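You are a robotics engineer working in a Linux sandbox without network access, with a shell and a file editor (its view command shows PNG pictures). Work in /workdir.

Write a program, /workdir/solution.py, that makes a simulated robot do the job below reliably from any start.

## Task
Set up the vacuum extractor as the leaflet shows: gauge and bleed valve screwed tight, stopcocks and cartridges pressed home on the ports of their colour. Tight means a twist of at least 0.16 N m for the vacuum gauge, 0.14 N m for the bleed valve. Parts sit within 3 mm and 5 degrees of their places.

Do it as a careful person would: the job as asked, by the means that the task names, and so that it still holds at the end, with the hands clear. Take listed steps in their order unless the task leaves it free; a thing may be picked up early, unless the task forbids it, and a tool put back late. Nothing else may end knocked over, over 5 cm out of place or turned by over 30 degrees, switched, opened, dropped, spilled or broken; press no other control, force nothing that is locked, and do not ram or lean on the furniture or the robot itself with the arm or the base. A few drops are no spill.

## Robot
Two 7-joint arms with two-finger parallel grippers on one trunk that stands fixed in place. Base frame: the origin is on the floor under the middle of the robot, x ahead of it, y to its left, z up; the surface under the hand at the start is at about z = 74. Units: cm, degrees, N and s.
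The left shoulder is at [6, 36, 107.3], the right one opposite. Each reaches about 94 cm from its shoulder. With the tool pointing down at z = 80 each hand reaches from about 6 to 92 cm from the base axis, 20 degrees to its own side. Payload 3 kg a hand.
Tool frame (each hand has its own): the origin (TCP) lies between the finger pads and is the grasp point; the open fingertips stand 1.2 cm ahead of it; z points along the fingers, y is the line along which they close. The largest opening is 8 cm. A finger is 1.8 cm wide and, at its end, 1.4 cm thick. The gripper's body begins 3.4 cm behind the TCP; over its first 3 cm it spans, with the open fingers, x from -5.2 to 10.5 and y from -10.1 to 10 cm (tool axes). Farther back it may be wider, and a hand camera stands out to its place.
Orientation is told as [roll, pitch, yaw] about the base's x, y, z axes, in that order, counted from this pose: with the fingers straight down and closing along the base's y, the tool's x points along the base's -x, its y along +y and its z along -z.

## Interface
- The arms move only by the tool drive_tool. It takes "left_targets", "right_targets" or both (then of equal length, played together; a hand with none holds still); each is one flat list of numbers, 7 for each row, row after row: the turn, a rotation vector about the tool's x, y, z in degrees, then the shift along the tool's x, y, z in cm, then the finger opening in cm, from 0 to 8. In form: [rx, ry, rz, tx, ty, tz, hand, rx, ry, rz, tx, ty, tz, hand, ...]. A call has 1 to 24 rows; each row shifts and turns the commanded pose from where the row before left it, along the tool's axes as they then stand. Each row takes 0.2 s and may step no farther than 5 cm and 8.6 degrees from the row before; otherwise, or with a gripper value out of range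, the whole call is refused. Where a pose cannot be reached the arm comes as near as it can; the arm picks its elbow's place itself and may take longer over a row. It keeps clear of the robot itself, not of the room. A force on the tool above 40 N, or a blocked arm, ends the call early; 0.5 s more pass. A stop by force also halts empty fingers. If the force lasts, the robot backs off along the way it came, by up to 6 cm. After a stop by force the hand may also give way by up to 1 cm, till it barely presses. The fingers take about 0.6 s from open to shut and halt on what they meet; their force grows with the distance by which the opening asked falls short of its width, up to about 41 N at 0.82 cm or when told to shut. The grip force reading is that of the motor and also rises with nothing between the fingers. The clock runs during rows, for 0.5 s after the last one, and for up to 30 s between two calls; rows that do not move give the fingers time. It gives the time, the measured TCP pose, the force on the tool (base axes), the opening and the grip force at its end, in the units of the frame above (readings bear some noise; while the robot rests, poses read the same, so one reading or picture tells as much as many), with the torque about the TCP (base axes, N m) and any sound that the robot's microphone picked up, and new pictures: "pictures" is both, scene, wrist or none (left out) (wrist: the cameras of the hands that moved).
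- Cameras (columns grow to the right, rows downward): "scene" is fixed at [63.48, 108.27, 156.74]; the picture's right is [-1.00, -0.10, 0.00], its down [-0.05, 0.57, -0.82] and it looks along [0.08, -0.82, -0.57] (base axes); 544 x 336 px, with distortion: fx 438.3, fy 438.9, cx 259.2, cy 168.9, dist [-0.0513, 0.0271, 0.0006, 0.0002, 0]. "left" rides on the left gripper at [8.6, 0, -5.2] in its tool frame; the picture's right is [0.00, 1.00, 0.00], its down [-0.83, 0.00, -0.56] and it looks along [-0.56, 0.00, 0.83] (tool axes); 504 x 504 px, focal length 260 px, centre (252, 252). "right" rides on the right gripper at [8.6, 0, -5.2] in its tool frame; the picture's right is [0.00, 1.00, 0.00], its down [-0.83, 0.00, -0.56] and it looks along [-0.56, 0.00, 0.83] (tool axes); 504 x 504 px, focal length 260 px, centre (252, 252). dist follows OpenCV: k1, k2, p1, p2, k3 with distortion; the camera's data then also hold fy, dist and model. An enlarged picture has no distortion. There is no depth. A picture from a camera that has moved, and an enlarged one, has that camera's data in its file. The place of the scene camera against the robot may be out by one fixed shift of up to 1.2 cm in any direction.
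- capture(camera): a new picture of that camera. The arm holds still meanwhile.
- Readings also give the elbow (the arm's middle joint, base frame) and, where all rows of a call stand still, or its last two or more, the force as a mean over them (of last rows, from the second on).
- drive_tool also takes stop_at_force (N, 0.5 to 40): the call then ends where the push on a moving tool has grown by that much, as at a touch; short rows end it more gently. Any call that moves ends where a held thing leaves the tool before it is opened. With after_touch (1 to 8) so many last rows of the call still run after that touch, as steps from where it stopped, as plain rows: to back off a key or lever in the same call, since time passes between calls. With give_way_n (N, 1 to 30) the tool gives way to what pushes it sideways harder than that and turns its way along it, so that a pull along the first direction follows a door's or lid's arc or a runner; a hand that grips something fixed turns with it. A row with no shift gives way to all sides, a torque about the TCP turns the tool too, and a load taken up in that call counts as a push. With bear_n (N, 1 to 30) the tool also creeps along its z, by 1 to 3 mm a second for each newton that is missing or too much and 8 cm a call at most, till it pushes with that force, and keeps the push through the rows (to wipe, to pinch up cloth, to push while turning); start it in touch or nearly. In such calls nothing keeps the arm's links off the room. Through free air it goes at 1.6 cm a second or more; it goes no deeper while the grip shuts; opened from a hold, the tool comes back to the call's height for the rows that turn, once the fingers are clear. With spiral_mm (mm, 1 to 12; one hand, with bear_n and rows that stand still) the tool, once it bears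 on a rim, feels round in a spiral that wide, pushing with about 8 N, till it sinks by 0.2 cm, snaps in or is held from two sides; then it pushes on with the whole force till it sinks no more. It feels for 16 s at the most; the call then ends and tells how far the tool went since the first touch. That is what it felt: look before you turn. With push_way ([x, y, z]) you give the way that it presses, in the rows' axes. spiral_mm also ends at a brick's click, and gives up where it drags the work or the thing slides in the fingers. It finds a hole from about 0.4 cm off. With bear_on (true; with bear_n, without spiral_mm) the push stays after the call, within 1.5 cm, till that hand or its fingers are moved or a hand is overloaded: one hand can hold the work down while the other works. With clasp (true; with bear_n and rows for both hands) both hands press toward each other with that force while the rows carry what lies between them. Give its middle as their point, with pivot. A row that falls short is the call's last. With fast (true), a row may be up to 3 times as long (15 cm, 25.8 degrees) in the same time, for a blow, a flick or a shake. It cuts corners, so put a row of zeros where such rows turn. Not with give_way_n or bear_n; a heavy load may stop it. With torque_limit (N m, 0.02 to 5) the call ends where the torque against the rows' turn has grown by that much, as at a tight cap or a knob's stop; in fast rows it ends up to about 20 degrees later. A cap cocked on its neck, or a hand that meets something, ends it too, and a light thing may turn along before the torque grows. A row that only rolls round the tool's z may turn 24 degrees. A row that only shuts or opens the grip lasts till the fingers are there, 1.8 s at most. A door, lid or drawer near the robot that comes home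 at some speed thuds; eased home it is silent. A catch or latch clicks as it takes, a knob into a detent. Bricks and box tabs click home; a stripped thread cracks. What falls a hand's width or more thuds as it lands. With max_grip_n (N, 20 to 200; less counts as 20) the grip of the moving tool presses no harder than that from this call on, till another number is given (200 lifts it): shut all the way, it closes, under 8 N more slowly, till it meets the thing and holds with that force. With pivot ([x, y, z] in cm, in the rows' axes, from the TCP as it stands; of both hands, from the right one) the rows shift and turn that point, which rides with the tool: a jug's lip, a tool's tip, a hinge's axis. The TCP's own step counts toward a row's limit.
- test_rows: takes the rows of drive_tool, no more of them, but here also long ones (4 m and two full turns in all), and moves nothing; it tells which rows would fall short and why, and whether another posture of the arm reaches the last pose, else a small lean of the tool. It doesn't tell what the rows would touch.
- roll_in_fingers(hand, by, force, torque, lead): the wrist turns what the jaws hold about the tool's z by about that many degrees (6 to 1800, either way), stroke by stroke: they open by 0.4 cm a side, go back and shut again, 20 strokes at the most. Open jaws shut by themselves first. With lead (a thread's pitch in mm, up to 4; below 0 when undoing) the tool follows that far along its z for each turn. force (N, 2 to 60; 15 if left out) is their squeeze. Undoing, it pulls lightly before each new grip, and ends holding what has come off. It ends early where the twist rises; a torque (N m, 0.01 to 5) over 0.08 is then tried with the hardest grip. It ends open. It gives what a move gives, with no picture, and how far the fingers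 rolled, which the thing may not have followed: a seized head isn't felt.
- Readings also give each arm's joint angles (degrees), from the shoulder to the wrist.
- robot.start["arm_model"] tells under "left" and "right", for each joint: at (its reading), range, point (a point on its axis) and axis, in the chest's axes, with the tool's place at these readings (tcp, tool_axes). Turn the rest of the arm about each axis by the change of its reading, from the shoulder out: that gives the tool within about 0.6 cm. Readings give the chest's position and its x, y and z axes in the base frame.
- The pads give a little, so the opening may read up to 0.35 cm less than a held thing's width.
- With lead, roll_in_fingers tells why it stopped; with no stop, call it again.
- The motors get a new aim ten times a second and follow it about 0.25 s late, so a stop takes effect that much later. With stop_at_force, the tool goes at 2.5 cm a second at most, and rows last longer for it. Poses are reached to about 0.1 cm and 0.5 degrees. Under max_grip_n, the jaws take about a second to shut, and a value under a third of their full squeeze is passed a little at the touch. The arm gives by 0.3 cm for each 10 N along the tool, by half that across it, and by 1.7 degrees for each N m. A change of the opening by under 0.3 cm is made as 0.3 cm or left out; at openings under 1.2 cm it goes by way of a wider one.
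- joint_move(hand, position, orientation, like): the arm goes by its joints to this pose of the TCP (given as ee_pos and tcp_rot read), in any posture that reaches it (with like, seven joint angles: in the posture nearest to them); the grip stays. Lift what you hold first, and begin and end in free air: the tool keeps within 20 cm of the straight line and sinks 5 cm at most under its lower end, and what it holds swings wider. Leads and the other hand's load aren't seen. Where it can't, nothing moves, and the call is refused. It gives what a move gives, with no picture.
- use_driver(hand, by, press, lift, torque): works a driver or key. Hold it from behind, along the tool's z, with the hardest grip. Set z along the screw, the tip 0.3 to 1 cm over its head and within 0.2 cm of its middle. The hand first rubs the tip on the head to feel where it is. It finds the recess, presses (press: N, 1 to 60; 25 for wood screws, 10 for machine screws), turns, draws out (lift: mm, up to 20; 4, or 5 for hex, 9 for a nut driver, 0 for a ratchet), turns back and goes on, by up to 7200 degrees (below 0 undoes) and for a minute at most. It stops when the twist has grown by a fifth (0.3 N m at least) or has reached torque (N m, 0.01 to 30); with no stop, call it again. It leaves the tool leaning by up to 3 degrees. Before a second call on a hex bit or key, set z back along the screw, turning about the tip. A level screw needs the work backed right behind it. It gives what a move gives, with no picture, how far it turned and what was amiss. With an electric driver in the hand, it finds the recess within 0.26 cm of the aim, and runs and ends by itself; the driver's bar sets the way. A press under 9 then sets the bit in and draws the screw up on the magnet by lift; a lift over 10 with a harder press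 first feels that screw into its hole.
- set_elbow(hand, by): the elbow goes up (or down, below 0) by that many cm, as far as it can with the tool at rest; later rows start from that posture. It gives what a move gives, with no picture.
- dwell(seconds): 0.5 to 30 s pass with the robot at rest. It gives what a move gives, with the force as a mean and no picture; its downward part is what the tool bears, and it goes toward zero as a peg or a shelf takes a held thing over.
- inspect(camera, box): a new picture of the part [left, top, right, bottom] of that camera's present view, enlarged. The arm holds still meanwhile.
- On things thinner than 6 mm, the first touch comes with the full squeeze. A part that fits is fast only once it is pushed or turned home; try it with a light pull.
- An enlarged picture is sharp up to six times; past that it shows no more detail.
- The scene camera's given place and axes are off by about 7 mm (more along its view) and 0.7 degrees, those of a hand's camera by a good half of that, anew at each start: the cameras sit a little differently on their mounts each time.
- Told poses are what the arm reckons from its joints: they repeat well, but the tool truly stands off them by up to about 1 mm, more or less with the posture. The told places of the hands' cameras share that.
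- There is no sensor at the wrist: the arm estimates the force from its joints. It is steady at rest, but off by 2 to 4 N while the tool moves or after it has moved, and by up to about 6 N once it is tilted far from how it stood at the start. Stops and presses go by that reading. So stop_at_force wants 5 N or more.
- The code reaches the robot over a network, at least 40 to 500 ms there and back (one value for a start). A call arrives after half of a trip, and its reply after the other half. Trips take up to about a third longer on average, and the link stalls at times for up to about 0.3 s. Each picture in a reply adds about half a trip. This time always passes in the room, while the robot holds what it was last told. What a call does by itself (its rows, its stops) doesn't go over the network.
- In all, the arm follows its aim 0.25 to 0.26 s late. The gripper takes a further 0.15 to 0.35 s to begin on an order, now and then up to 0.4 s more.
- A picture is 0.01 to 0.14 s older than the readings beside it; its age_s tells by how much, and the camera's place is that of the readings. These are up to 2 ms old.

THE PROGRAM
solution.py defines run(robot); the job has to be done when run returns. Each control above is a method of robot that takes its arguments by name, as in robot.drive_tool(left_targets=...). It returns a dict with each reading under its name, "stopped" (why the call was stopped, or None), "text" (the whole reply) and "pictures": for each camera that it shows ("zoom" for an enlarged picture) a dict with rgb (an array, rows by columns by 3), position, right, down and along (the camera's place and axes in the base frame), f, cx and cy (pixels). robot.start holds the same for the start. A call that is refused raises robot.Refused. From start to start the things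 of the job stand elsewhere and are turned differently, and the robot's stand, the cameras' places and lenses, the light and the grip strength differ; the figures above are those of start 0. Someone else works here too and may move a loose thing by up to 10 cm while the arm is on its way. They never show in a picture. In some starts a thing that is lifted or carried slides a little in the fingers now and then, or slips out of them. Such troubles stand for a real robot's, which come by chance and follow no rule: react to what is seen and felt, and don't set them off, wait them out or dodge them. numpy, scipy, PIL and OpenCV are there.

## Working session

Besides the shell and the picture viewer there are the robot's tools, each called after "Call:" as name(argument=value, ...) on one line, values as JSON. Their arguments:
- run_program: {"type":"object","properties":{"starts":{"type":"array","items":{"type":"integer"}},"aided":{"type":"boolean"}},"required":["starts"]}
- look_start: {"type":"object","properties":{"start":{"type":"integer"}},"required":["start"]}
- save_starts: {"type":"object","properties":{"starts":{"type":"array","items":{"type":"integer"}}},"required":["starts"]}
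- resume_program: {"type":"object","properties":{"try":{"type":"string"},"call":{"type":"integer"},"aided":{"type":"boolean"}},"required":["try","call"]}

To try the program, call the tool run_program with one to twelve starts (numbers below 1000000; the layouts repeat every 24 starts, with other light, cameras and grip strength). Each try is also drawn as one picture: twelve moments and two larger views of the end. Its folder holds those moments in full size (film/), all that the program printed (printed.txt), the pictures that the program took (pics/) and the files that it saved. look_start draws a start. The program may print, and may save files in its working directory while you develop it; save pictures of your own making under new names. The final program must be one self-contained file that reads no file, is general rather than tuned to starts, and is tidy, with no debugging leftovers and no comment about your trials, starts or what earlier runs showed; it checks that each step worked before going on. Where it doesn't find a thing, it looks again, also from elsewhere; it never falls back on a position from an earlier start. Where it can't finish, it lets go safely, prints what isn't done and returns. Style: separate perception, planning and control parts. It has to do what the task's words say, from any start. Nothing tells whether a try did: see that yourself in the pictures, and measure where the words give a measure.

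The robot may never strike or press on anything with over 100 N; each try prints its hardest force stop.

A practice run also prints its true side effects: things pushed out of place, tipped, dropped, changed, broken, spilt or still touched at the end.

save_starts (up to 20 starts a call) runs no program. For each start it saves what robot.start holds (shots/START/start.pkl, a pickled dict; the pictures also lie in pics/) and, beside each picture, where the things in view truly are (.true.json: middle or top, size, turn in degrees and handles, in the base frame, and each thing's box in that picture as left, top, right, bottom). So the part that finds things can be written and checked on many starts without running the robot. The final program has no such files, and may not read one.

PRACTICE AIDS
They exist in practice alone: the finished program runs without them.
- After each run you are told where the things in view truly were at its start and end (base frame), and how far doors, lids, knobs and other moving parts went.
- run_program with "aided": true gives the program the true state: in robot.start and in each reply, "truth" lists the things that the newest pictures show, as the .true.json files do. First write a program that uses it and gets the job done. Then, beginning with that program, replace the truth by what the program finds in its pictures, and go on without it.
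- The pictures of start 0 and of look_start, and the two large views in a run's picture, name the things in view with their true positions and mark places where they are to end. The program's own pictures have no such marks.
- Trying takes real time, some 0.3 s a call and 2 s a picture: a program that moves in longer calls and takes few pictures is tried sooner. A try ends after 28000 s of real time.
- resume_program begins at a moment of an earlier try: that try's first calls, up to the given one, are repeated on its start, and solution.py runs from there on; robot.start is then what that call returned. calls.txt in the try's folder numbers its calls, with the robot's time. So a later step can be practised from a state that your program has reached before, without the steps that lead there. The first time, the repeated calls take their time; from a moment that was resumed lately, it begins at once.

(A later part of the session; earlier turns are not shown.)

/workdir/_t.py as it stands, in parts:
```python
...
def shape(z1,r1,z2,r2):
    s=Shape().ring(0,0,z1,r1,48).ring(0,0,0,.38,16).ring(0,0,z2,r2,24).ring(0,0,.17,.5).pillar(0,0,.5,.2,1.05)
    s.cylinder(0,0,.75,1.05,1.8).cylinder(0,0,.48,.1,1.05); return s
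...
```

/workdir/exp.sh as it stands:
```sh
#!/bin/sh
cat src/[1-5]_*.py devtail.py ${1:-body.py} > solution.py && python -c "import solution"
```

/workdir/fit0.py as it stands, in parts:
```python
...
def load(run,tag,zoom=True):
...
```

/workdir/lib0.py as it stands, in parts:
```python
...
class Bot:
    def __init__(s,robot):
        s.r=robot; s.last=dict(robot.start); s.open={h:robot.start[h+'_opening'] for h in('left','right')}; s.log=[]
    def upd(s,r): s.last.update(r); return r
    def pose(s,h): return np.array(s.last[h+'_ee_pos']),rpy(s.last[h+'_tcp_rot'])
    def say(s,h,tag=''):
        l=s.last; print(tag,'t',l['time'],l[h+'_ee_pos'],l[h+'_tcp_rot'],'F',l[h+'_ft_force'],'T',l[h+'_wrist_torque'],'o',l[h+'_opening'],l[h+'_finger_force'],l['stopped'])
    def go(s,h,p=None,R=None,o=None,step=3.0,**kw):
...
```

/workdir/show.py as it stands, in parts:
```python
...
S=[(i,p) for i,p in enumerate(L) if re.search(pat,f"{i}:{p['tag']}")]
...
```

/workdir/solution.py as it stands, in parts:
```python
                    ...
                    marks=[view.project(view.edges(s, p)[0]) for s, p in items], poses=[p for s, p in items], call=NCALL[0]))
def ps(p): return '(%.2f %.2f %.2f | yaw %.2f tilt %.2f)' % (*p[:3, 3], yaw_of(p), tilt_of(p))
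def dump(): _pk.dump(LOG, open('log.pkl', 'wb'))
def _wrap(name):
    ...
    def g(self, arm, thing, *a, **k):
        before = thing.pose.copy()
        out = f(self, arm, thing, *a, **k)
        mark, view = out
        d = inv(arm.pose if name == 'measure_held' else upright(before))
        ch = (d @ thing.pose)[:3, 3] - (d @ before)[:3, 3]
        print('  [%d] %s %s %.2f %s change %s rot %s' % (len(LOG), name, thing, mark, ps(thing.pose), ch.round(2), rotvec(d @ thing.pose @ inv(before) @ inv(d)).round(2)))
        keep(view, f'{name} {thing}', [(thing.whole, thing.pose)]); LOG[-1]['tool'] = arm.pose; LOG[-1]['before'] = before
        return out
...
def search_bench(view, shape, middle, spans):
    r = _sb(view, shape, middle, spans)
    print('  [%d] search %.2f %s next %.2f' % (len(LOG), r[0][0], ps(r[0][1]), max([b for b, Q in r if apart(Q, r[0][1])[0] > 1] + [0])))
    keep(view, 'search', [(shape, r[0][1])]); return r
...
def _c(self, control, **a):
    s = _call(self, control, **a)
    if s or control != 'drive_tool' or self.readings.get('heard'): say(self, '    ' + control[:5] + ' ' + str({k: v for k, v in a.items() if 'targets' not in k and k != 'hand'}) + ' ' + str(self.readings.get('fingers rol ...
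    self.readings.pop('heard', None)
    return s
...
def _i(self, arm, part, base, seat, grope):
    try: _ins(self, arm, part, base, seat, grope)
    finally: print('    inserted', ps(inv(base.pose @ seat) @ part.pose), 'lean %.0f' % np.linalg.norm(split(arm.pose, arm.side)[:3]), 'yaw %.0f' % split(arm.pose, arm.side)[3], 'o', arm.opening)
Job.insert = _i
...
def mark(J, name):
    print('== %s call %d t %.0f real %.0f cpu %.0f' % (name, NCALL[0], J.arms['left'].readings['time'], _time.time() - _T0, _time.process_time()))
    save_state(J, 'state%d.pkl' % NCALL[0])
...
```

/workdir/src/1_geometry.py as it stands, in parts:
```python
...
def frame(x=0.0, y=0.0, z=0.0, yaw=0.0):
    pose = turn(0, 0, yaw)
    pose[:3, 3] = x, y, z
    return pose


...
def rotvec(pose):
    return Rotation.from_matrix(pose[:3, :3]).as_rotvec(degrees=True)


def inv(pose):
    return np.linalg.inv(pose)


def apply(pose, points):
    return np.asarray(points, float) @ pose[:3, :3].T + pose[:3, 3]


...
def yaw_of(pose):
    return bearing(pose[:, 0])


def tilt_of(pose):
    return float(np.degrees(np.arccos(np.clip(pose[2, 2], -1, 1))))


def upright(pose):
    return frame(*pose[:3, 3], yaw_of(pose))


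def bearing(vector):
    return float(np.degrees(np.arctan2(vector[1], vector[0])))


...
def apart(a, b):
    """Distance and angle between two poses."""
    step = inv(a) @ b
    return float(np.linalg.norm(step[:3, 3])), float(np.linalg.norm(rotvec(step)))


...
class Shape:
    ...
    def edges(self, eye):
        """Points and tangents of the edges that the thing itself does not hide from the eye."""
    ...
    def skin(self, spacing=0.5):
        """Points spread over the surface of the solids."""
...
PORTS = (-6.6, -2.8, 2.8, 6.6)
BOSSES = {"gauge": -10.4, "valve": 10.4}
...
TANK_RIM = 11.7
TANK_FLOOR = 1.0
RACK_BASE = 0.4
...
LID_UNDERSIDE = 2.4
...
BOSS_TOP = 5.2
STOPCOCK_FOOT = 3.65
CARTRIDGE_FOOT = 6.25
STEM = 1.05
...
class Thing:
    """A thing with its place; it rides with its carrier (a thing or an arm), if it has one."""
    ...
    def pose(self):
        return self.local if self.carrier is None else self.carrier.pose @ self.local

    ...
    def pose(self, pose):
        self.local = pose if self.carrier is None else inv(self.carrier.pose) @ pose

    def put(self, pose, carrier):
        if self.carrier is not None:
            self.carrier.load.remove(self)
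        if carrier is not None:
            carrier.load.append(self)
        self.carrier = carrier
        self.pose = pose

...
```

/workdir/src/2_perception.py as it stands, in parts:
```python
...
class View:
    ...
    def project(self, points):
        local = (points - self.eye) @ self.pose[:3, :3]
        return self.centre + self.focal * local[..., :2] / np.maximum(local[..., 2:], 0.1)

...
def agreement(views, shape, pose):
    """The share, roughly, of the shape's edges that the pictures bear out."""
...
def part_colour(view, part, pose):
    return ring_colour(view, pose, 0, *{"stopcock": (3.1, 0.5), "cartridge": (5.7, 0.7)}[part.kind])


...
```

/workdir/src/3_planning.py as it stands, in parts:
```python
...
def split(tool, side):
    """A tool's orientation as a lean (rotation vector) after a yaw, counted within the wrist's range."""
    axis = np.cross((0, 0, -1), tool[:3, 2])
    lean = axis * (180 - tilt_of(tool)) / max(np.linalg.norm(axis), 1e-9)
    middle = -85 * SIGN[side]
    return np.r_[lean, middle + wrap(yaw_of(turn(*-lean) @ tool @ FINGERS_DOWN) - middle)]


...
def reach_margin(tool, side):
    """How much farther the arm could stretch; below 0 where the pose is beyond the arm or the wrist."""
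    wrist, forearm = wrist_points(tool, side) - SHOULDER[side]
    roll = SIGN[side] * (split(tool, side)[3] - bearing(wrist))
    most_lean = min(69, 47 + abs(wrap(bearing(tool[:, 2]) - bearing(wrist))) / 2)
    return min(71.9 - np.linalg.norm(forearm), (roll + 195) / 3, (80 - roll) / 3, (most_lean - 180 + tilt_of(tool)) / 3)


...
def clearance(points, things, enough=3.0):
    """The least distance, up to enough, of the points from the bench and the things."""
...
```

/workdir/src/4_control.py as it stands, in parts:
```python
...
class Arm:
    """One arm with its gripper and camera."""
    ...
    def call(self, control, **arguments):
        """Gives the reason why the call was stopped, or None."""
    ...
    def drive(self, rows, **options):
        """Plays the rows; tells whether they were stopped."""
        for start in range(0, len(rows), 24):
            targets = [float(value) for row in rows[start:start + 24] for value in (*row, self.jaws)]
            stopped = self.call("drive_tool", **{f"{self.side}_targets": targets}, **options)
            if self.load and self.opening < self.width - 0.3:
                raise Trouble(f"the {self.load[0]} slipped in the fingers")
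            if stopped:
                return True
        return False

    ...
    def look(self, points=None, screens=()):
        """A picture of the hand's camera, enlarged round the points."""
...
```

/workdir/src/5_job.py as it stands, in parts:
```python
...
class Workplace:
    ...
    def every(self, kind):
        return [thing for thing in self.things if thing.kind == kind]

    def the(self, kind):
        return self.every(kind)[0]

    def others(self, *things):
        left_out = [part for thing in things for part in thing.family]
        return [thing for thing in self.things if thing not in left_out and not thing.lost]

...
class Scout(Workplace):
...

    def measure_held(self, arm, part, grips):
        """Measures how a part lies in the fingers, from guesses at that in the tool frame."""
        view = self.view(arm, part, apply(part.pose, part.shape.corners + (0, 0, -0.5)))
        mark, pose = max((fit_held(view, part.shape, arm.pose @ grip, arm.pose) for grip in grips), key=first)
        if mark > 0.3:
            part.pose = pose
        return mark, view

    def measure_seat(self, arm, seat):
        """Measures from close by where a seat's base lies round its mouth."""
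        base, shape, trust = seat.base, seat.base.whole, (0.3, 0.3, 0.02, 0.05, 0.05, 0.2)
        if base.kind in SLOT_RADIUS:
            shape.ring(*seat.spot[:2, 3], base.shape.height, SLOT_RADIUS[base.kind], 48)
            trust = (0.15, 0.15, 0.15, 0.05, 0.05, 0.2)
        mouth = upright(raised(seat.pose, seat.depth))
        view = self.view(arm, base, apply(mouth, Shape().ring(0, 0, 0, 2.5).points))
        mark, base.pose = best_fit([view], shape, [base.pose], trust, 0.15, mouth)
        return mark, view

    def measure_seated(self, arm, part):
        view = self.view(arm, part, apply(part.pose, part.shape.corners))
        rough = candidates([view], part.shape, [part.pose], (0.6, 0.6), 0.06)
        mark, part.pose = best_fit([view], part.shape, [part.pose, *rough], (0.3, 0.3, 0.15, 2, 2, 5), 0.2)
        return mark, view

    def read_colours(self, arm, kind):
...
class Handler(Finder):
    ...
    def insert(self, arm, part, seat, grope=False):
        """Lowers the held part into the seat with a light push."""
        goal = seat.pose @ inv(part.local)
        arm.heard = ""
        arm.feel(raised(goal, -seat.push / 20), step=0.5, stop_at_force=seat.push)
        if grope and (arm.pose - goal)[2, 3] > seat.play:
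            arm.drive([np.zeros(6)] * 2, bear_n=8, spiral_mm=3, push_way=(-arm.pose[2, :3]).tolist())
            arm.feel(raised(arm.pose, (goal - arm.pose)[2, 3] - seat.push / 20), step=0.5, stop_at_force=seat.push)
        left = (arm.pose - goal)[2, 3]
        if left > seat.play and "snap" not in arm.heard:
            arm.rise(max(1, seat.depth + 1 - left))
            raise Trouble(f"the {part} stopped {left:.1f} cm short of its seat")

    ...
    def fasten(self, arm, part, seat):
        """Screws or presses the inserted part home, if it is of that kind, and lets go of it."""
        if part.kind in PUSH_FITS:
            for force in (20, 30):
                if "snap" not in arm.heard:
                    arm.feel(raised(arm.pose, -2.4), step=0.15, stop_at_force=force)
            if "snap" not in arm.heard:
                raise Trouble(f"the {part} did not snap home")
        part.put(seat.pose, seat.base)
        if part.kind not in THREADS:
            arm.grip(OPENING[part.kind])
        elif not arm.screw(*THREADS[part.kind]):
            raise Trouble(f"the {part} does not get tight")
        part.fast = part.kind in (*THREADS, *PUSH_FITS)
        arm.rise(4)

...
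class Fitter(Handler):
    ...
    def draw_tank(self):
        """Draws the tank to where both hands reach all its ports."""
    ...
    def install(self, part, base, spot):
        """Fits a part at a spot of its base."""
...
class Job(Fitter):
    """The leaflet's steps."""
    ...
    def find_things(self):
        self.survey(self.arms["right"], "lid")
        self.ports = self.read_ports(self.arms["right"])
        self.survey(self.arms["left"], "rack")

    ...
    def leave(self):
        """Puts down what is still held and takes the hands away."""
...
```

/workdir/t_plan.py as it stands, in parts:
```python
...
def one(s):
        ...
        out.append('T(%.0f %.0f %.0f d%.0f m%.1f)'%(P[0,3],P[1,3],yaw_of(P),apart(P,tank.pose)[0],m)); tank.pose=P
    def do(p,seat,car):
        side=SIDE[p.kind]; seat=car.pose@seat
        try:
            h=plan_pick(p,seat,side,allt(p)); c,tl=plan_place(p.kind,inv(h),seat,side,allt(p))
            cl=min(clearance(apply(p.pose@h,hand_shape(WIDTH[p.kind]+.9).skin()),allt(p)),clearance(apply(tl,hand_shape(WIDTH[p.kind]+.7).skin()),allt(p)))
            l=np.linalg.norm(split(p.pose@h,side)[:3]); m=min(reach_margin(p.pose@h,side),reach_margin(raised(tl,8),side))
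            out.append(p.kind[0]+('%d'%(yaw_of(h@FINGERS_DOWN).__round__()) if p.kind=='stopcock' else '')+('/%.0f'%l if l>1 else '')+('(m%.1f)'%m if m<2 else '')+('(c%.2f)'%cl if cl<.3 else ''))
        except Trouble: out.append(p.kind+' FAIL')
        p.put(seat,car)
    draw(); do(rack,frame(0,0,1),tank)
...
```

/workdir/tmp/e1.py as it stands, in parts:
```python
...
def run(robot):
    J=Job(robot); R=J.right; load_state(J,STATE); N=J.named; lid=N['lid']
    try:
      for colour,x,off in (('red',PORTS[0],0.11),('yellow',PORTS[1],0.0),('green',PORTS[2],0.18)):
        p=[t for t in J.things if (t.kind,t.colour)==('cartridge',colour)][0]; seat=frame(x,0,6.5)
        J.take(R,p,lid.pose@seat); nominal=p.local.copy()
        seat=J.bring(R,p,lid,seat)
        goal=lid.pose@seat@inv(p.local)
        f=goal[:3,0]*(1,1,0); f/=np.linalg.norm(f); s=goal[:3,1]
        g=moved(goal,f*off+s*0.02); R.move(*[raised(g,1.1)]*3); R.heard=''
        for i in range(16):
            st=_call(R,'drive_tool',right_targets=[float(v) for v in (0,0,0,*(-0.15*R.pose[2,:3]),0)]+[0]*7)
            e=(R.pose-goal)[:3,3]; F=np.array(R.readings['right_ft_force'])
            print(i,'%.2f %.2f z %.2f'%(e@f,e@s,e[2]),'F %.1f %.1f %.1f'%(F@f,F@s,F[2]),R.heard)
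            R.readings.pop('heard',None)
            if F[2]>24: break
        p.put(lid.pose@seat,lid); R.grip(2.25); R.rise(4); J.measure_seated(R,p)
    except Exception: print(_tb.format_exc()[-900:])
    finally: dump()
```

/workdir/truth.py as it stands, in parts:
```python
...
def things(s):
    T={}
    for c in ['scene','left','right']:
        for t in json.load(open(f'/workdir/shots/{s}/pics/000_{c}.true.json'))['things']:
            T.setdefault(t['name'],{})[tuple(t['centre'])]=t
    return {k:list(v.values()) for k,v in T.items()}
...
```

```bash
cd /workdir && cat > devtail.py <<'EOF'


# ---------------------------------------------------------------- dev only
import pickle as _pk, traceback as _tb, time as _time
LOG = []; NCALL = [0]
import builtins as _bi
_lf = []
def print(*a):
    if not _lf: _lf.append(open('log.txt', 'w'))
    _bi.print(*a, file=_lf[0], flush=True)
def say(arm, tag=''):
    r = arm.readings; h = arm.side
    st = (r.get('stopped') or '').replace('the force on the tool changed by as much as was asked', 'touch').split('; the commanded')[0].replace('stopped in ', '')
    print(tag, 'call', NCALL[0], 't', r['time'], r[h+'_ee_pos'], r[h+'_tcp_rot'], 'F', r[h+'_ft_force'], 'Tz', r[h+'_wrist_torque'][2], 'o', r[h+'_opening'], r[h+'_finger_force'], st[:130], r.get('heard') or '')
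def keep(view, tag, items=()):
    LOG.append(dict(tag=tag, rgb=cv2.imencode('.jpg', view.rgb, [1, 97, cv2.IMWRITE_JPEG_SAMPLING_FACTOR, cv2.IMWRITE_JPEG_SAMPLING_FACTOR_444])[1].ravel(), told=view.told, pose=view.pose, f=view.focal, centre=view.centre, screens=[(s.solids, p) for s, p in view.screens],
                    marks=[view.project(view.edges(s, p)[0]) for s, p in items], poses=[p for s, p in items], call=NCALL[0]))
def ps(p): return '(%.2f %.2f %.2f | yaw %.2f tilt %.2f)' % (*p[:3, 3], yaw_of(p), tilt_of(p))
def pl(p): return '(%.2f %.2f %.2f | dir %.0f tilt %.1f)' % (*p[:3, 3], bearing(p[:, 2]), tilt_of(p))
def dump(): _pk.dump(LOG, open('log.pkl', 'wb'))
def _wrap(name):
    f = getattr(Job, name)
    def g(self, arm, x, *a, **k):
        thing = x.base if name == 'measure_seat' else x
        before = thing.pose.copy()
        out = f(self, arm, x, *a, **k)
        mark, view = out
        d = inv(arm.pose if name == 'measure_held' else upright(before))
        ch = (d @ thing.pose)[:3, 3] - (d @ before)[:3, 3]
        extra = part_colour(view, thing, thing.pose) if thing.colour and name == 'measure' else ''
        print('  [%d] %s %s %.2f %s change %s rot %s' % (len(LOG), name, thing, mark, ps(thing.pose), ch.round(2), rotvec(d @ thing.pose @ inv(before) @ inv(d)).round(2)), extra)
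        keep(view, f'{name} {thing}', [(thing.whole, thing.pose)]); LOG[-1]['tool'] = arm.pose; LOG[-1]['before'] = before
        return out
    setattr(Job, name, g)
for _n in ('locate', 'measure', 'measure_held', 'measure_seat', 'measure_seated'): _wrap(_n)
_sb = search_bench
def search_bench(view, shape, middle, spans):
    r = _sb(view, shape, middle, spans)
    print('  [%d] search %.2f %s next %.2f' % (len(LOG), r[0][0], ps(r[0][1]), max([b for b, Q in r if apart(Q, r[0][1])[0] > 1] + [0])))
    keep(view, 'search', [(shape, r[0][1])]); return r
_cal = calibrate
def calibrate(groups, shape, poses):
    c, P = _cal(groups, shape, poses)
    print('  calib', c[:3, 3].round(2), rotvec(c).round(2), ps(P), [round(agreement([v], shape, P), 2) for g in groups for v in g]); return c, P
_fp = fit_perched
def fit_perched(views, part, spot):
    m, P = _fp(views, part, spot)
    print('  [%d] perched %s %.2f %s off %s' % (len(LOG), part, m, ps(P), (P - spot)[:3, 3].round(2)))
    for v in views: keep(v, f'perched {part}', [(part.shape, P)])
    return m, P
_tt = telltales
def telltales(view, part, things, count):
    r = _tt(view, part, things, count)
    print('  [%d] telltales %s' % (len(LOG), part), [p.round(1).tolist() for p in r]); keep(view, f'overview {part}')
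    LOG[-1]['marks'] = [view.project(np.array(r))] if r else []; LOG[-1]['things'] = [(t.kind, t.pose) for t in things]; LOG[-1]['lost'] = part.pose
    return r
_so = Job.settle_on
def _s(self, part, views, fits):
    fits = sorted(fits, key=first, reverse=True); ok = _so(self, part, views, fits)
    P = part.pose if ok else fits[0][1]
    print('  [%d] settle %s %s' % (len(LOG), part, ok), pl(P), [(round(m, 2), round(tilt_of(p)), round(clearance(apply(p, part.shape.skin()), [t for t in self.others(part) if t is not part.home]), 2)) for m, p in fits[:3]])
    for v in views: keep(v, f'settle {part}', [(part.shape, P)]); LOG[-1]['things'] = [(t.kind, t.pose) for t in self.others(part)]
    return ok
Job.settle_on = _s
def truth_of(J, part):
    T = {}
    for cam in ('scene', 'left', 'right'):
        for t in J.arms['left'].robot.capture(camera=cam).get('truth', []):
            if part.kind in t['name'] and (part.colour or '') in t['name']: T[tuple(t['centre'])] = (t['centre'], t['yaw'], t['tilt'])
    known = [apply(t.pose, (0, 0, t.shape.height / 2)) for t in J.others(part) if t.kind == part.kind]
    return [t for t in T.values() if all(np.linalg.norm(t[0] - q) > 1 for q in known)]
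_find = Job.find
def _f(self, part, seat):
    mark(self, 'find ' + str(part)); print('  lost at', ps(part.pose))
    try: _find(self, part, seat)
    finally: print('  FOUND' if not part.lost else '  NOT FOUND', part, 'on', part.carrier, 'mid', apply(part.pose, (0, 0, part.shape.height / 2)).round(1), pl(part.pose), 'truth', truth_of(self, part) if 'truth' in self.arms['left'].robot.start else '')
Job.find = _f
_pr = plan_rescue
def plan_rescue(part, slots, things):
    t = _time.process_time(); side, tool, opening = _pr(part, slots, things)
    print('  rescue', side, 'lean', split(tool, side).round(0), 'hold', (inv(part.pose) @ tool)[:3, 3].round(2), 'axis in tool', (inv(tool) @ part.pose)[:3, 2].round(2), opening, 'cpu %.0f' % (_time.process_time() - t))
    return side, tool, opening
_pl = plan_lay
def plan_lay(kind, grip, side, things):
    t = _time.process_time(); tool = _pl(kind, grip, side, things)
    print('  lay', side, tool[:3, 3].round(1), split(tool, side).round(0), pl(tool @ grip), 'cpu %.0f' % (_time.process_time() - t)); return tool
_call = Arm.call
def _c(self, control, **a):
    s = _call(self, control, **a)
    if s or control != 'drive_tool' or self.readings.get('heard'): say(self, '    ' + control[:5] + ' ' + str({k: v for k, v in a.items() if 'targets' not in k and k not in ('hand', 'push_way')}) + ' ' + str(self.readings.get('fingers rolled', '') if control != 'drive_tool' else ''))
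    self.readings.pop('heard', None)
    return s
Arm.call = _c
_mv = Arm.move
def _m(self, *goals, **k):
    _mv(self, *goals, **k); d, a = apart(self.pose, goals[-1])
    if d > 0.4 or a > 2: print('    !short %.2f cm %.1f deg' % (d, a), goals[-1][:3, 3].round(1), split(goals[-1], self.side).round(0), 'margin %.1f' % reach_margin(goals[-1], self.side), self.readings['text'][:200].replace('\n', ' '))
Arm.move = _m
_gr = Arm.grasp
def _g(self, thing, *a):
    try: _gr(self, thing, *a)
    finally: print('    grasp', thing, 'o', self.opening, 'call', NCALL[0])
Arm.grasp = _g
_ins = Job.insert
def _i(self, arm, part, seat, *a):
    try: _ins(self, arm, part, seat, *a)
    finally: print('    inserted', seat.base, ps(inv(seat.pose) @ part.pose), 'lean %.0f' % np.linalg.norm(split(arm.pose, arm.side)[:3]), 'yaw %.0f' % split(arm.pose, arm.side)[3], 'o', arm.opening)
Job.insert = _i
class Counted:
    def __init__(s, robot): s.r = robot; s.start = robot.start; s.Refused = robot.Refused
    def __getattr__(s, n):
        def f(**k): NCALL[0] += 1; return getattr(s.r, n)(**k)
        return f
def state_of(J):
    idx = lambda c: J.things.index(c) if c in J.things else (c.side if c is not None else None)
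    return dict(things=[(t.kind, t.colour, t.pose.round(5).tolist(), idx(t.carrier), idx(t.home), t.lost, t.fast, [h.round(4).tolist() for h in t.bad_holds]) for t in J.things], arms=[(a.correction.tolist(), a.jaws, a.width) for a in J.arms.values()], ports=J.ports, done=[J.things.index(t) for t in DONE], call=NCALL[0])
DONE = []
def load_state(J, S):
    J.things = [Thing(e[0], np.array(e[2])) for e in S['things']]
    for t, (k, c, p, i, h, lost, fast, bad) in zip(J.things, S['things']):
        t.colour, t.lost, t.fast, t.home, t.bad_holds = c, lost, fast, None if h is None else J.things[h], [np.array(b) for b in bad]
        if i is not None: t.put(np.array(p), J.arms[i] if isinstance(i, str) else J.things[i])
    for a, (c, j, w) in zip(J.arms.values(), S['arms']): a.correction, a.jaws, a.width = np.array(c), j, w
    J.ports = S['ports']; DONE[:] = [J.things[i] for i in S['done']]; NCALL[0] = S['call']
_T0 = _time.time(); STATES = {}
def mark(J, name):
    print('== %s call %d t %.0f real %.0f cpu %.0f' % (name, NCALL[0], J.arms['left'].readings['time'], _time.time() - _T0, _time.process_time()))
    STATES[NCALL[0]] = state_of(J); _pk.dump(STATES, open('states.pkl', 'wb'))
_inst = Job.install
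def _in(self, part, *a):
    if part in DONE: return
    mark(self, str(part)); _inst(self, part, *a); DONE.append(part)
Job.install = _in
_dt = Job.draw_tank
def _d(self): mark(self, 'tank'); return _dt(self)
Job.draw_tank = _d

# forced slips: SLIPS[part] = rows of motion after the grasp at which the fingers open for a moment
SLIPS = {}
_drive = Arm.drive
def _dr(self, rows, **o):
    part = self.load[0] if self.load else None
    if part in SLIPS and not o and any(np.abs(r).max() > 0 for r in rows):
        k = SLIPS[part]
        if k >= len(rows): SLIPS[part] -= len(rows)
        else:
            del SLIPS[part]
            rows = [*rows, *[np.zeros(6)] * 3][:k + 3][-24:]; k = len(rows) - 3
            self.call('drive_tool', **{self.side + '_targets': [float(v) for i, r in enumerate(rows) for v in (*r, 0 if i < k else min(8, self.width + 1))]})
            print('!! FORCED SLIP', part, ps(part.pose))
            rows = [np.zeros(6)] * 6
    return _drive(self, rows, **o)
Arm.drive = _dr
EOF
cat > body.py <<'EOF'

def run(robot):
    J = Job(Counted(robot))
    try:
        for name, step in J.steps: step()
        print('DONE')
    except Exception:
        print(_tb.format_exc()[-900:])
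        for arm in J.arms.values(): say(arm, 'end'); keep(arm.look(), 'end')
    try: J.leave()
    except Exception: print(_tb.format_exc()[-900:])
    mark(J, 'end'); dump()
EOF
cat > tmp/b_slip.py <<'EOF'

def run(robot):
    J = Job(Counted(robot)); rng = np.random.default_rng(int(abs(robot.start['left_ee_pos'][0]) * 1000) + SEED)
    mode = MODES[int(rng.integers(len(MODES)))]; print('MODE', mode)
    def attempt(part, base, spot, slip):
        if slip: SLIPS[part] = int(rng.integers(1, 18))
        try: J.install(part, base, spot); print('RESULT ok', part, 'slip' if slip else ''); return True
        except Exception:
            print('RESULT FAIL', part, _tb.format_exc()[-600:]); SLIPS.pop(part, None)
            J.leave(); part.lost = True
            if part.carrier is not None: part.put(part.pose, None)
    try:
        J.find_things(); J.draw_tank(); tank, rack, lid = map(J.the, ('tank', 'rack', 'lid'))
        if 'r' in mode or 't' in mode:
            if attempt(rack, tank, frame(0, 0, TANK_FLOOR), 'r' in mode) and 't' in mode:
                for tube, x in list(zip(J.every('tube'), sorted(PORTS, key=abs)))[:3]: attempt(tube, rack, frame(x, 0, RACK_BASE), True)
        if set(mode) & set('lgsc'):
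            J.draw_tank()
            if attempt(lid, tank, frame(0, 0, TANK_RIM - LID_UNDERSIDE), 'l' in mode):
                if 'g' in mode:
                    for kind, x in BOSSES.items(): attempt(J.the(kind), lid, frame(x, 0, BOSS_TOP - STEM), True)
                if 's' in mode or 'c' in mode:
                    J.read_colours(J.arms['right'], 'stopcock'); ok = []
                    for part in sorted(J.every('stopcock'), key=lambda part: J.ports[part.colour])[:2]:
                        if attempt(part, lid, frame(J.ports[part.colour], 0, STOPCOCK_FOOT), 's' in mode): ok.append(part.colour)
                    if 'c' in mode:
                        J.read_colours(J.arms['right'], 'cartridge')
                        for part in J.every('cartridge'):
                            if part.colour in ok: attempt(part, lid, frame(J.ports[part.colour], 0, CARTRIDGE_FOOT), True)
        J.leave(); print('DONE')
    except Exception:
        print(_tb.format_exc()[-900:])
    mark(J, 'end'); dump()
EOF
cat dev.py show.py pick.py st2py.py
sed -i 's/def do(p,seat,car):/def do(p,seat,car):/; s/side=SIDE\[p.kind\]; seat=car.pose@seat/side=SIDE[p.kind]; seat=Seat(car,seat,*ENTRY[p.kind])/; s/p.put(seat,car)/p.put(seat.pose,car)/' t_plan.py; ./exp.sh && OMP_NUM_THREADS=1 python t_plan.py | tail -5
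```

```text
"""helpers for offline work: from dev import *"""
import glob,pickle,time
_src=''.join(open(f).read() for f in sorted(glob.glob('/workdir/src/[1-5]_*.py')))
exec(compile(_src,'solution','exec'))
from tools_montage import montage
from truth import layout
def overlay(view,items,gain=1.3,r=14):
    im=cv2.convertScaleAbs(view.rgb[...,::-1],alpha=gain)
    for shape,pose in items:
        for u in view.project(view.edges(shape,pose)[0]): cv2.circle(im,tuple((u*16).astype(int)),r,(255,0,255),-1,cv2.LINE_AA,4)
    return im
def load_view(p):
    v=View.__new__(View); v.rgb=p['rgb'] if p['rgb'].ndim==3 else cv2.imdecode(p['rgb'],1); v.smooth=cv2.GaussianBlur(v.rgb.astype(np.float32),(0,0),0.8)
    v.told,v.pose,v.focal,v.centre=p['told'],p['pose'],p['f'],p['centre']; v.size=np.array(v.rgb.shape[1::-1]); v.fields={}; v.screens=[]
    for sol,P in p['screens']:
        s=Shape(); s.solids=sol; v.screens.append((s,P))
    return v
def logs(run): return pickle.load(open(glob.glob(f'/workdir/runs/*{run}*/log.pkl')[-1],'rb'))
import sys,pickle,cv2,re,os,glob
from tools_montage import montage
run,pat,cols,scale=sys.argv[1],sys.argv[2],int(sys.argv[3]),float(sys.argv[4])
marks=len(sys.argv)<=5
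if os.path.exists('tmp/m.png'): os.remove('tmp/m.png')
L=pickle.load(open(glob.glob(f'runs/*{run}*/log.pkl')[-1],'rb'))
S=[(i,p) for i,p in enumerate(L) if re.search(pat,f"{i}:{p['tag']}")]
def draw(p):
    rgb=p['rgb'] if p['rgb'].ndim==3 else cv2.imdecode(p['rgb'],1)
    im=cv2.convertScaleAbs(rgb[...,::-1],alpha=1.3)
    for m in p.get('marks',[]) if marks else []:
        for u in m: cv2.circle(im,tuple((u*16).astype(int)),12,(255,0,255),-1,cv2.LINE_AA,4)
    return im
montage([draw(p) for i,p in S],'tmp/m.png',cols,scale,[f"{i}:{p['tag']}" for i,p in S])
"""python pick.py COLS SCALE MARKS run:index ... -> tmp/m.png"""
import sys,pickle,cv2,glob
from tools_montage import montage
cols,scale,marks=int(sys.argv[1]),float(sys.argv[2]),int(sys.argv[3])
ims=[];tags=[];cache={}
for a in sys.argv[4:]:
    run,idx=a.split(':')
    if run not in cache: cache[run]=pickle.load(open(sorted(glob.glob(f'runs/*{run}/log.pkl'))[-1],'rb'))
    for i in idx.split(','):
        p=cache[run][int(i)]
        im=cv2.convertScaleAbs(cv2.imdecode(p['rgb'],1)[...,::-1],alpha=1.3)
        for m in p.get('marks',[]) if marks else []:
            for u in m: cv2.circle(im,tuple((u*16).astype(int)),12,(255,0,255),-1,cv2.LINE_AA,4)
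        ims.append(im);tags.append(f"{run[-7:]} {i}:{p['tag']}")
montage(ims,'tmp/m.png',cols,scale,tags)
import pickle,sys
print('STATE =',repr(pickle.load(open(sys.argv[1],'rb'))))
19 T(68 5 -80 d4 m2.9) r t t t t T(68 5 -80 d0 m2.9) l g v s180(c0.24) s180 s60 s180(c0.24) c/10 c/10 c/10 c/10 10s
20 T(68 5 -80 d10 m2.9) r t/10 t/10 t/10 t/20 T(68 5 -80 d0 m2.9) l g v s180(c0.24) s120 s60 s180(c0.24) c/10 c c c 13s
21 T(64 6 -110 d8 m2.9) r t t t/10 t/20 T(64 6 -110 d0 m2.9) l g v s180 s180 s180 s180 c/10 c/30(m1.9) c c/20 10s
22 T(68 5 -70 d8 m2.9) r t t t t/10 T(68 5 -70 d0 m2.9) l g v s180 s120 s120 s180(c0.24) c/20 c/20(m1.5) c/10 c/20 9s
23 T(68 5 -70 d11 m2.9) r t t t t/10 T(68 5 -70 d0 m2.9) l g v s180 s120 s180 s180(c0.24) c/10 c/30 c/10 c/20 10s
```

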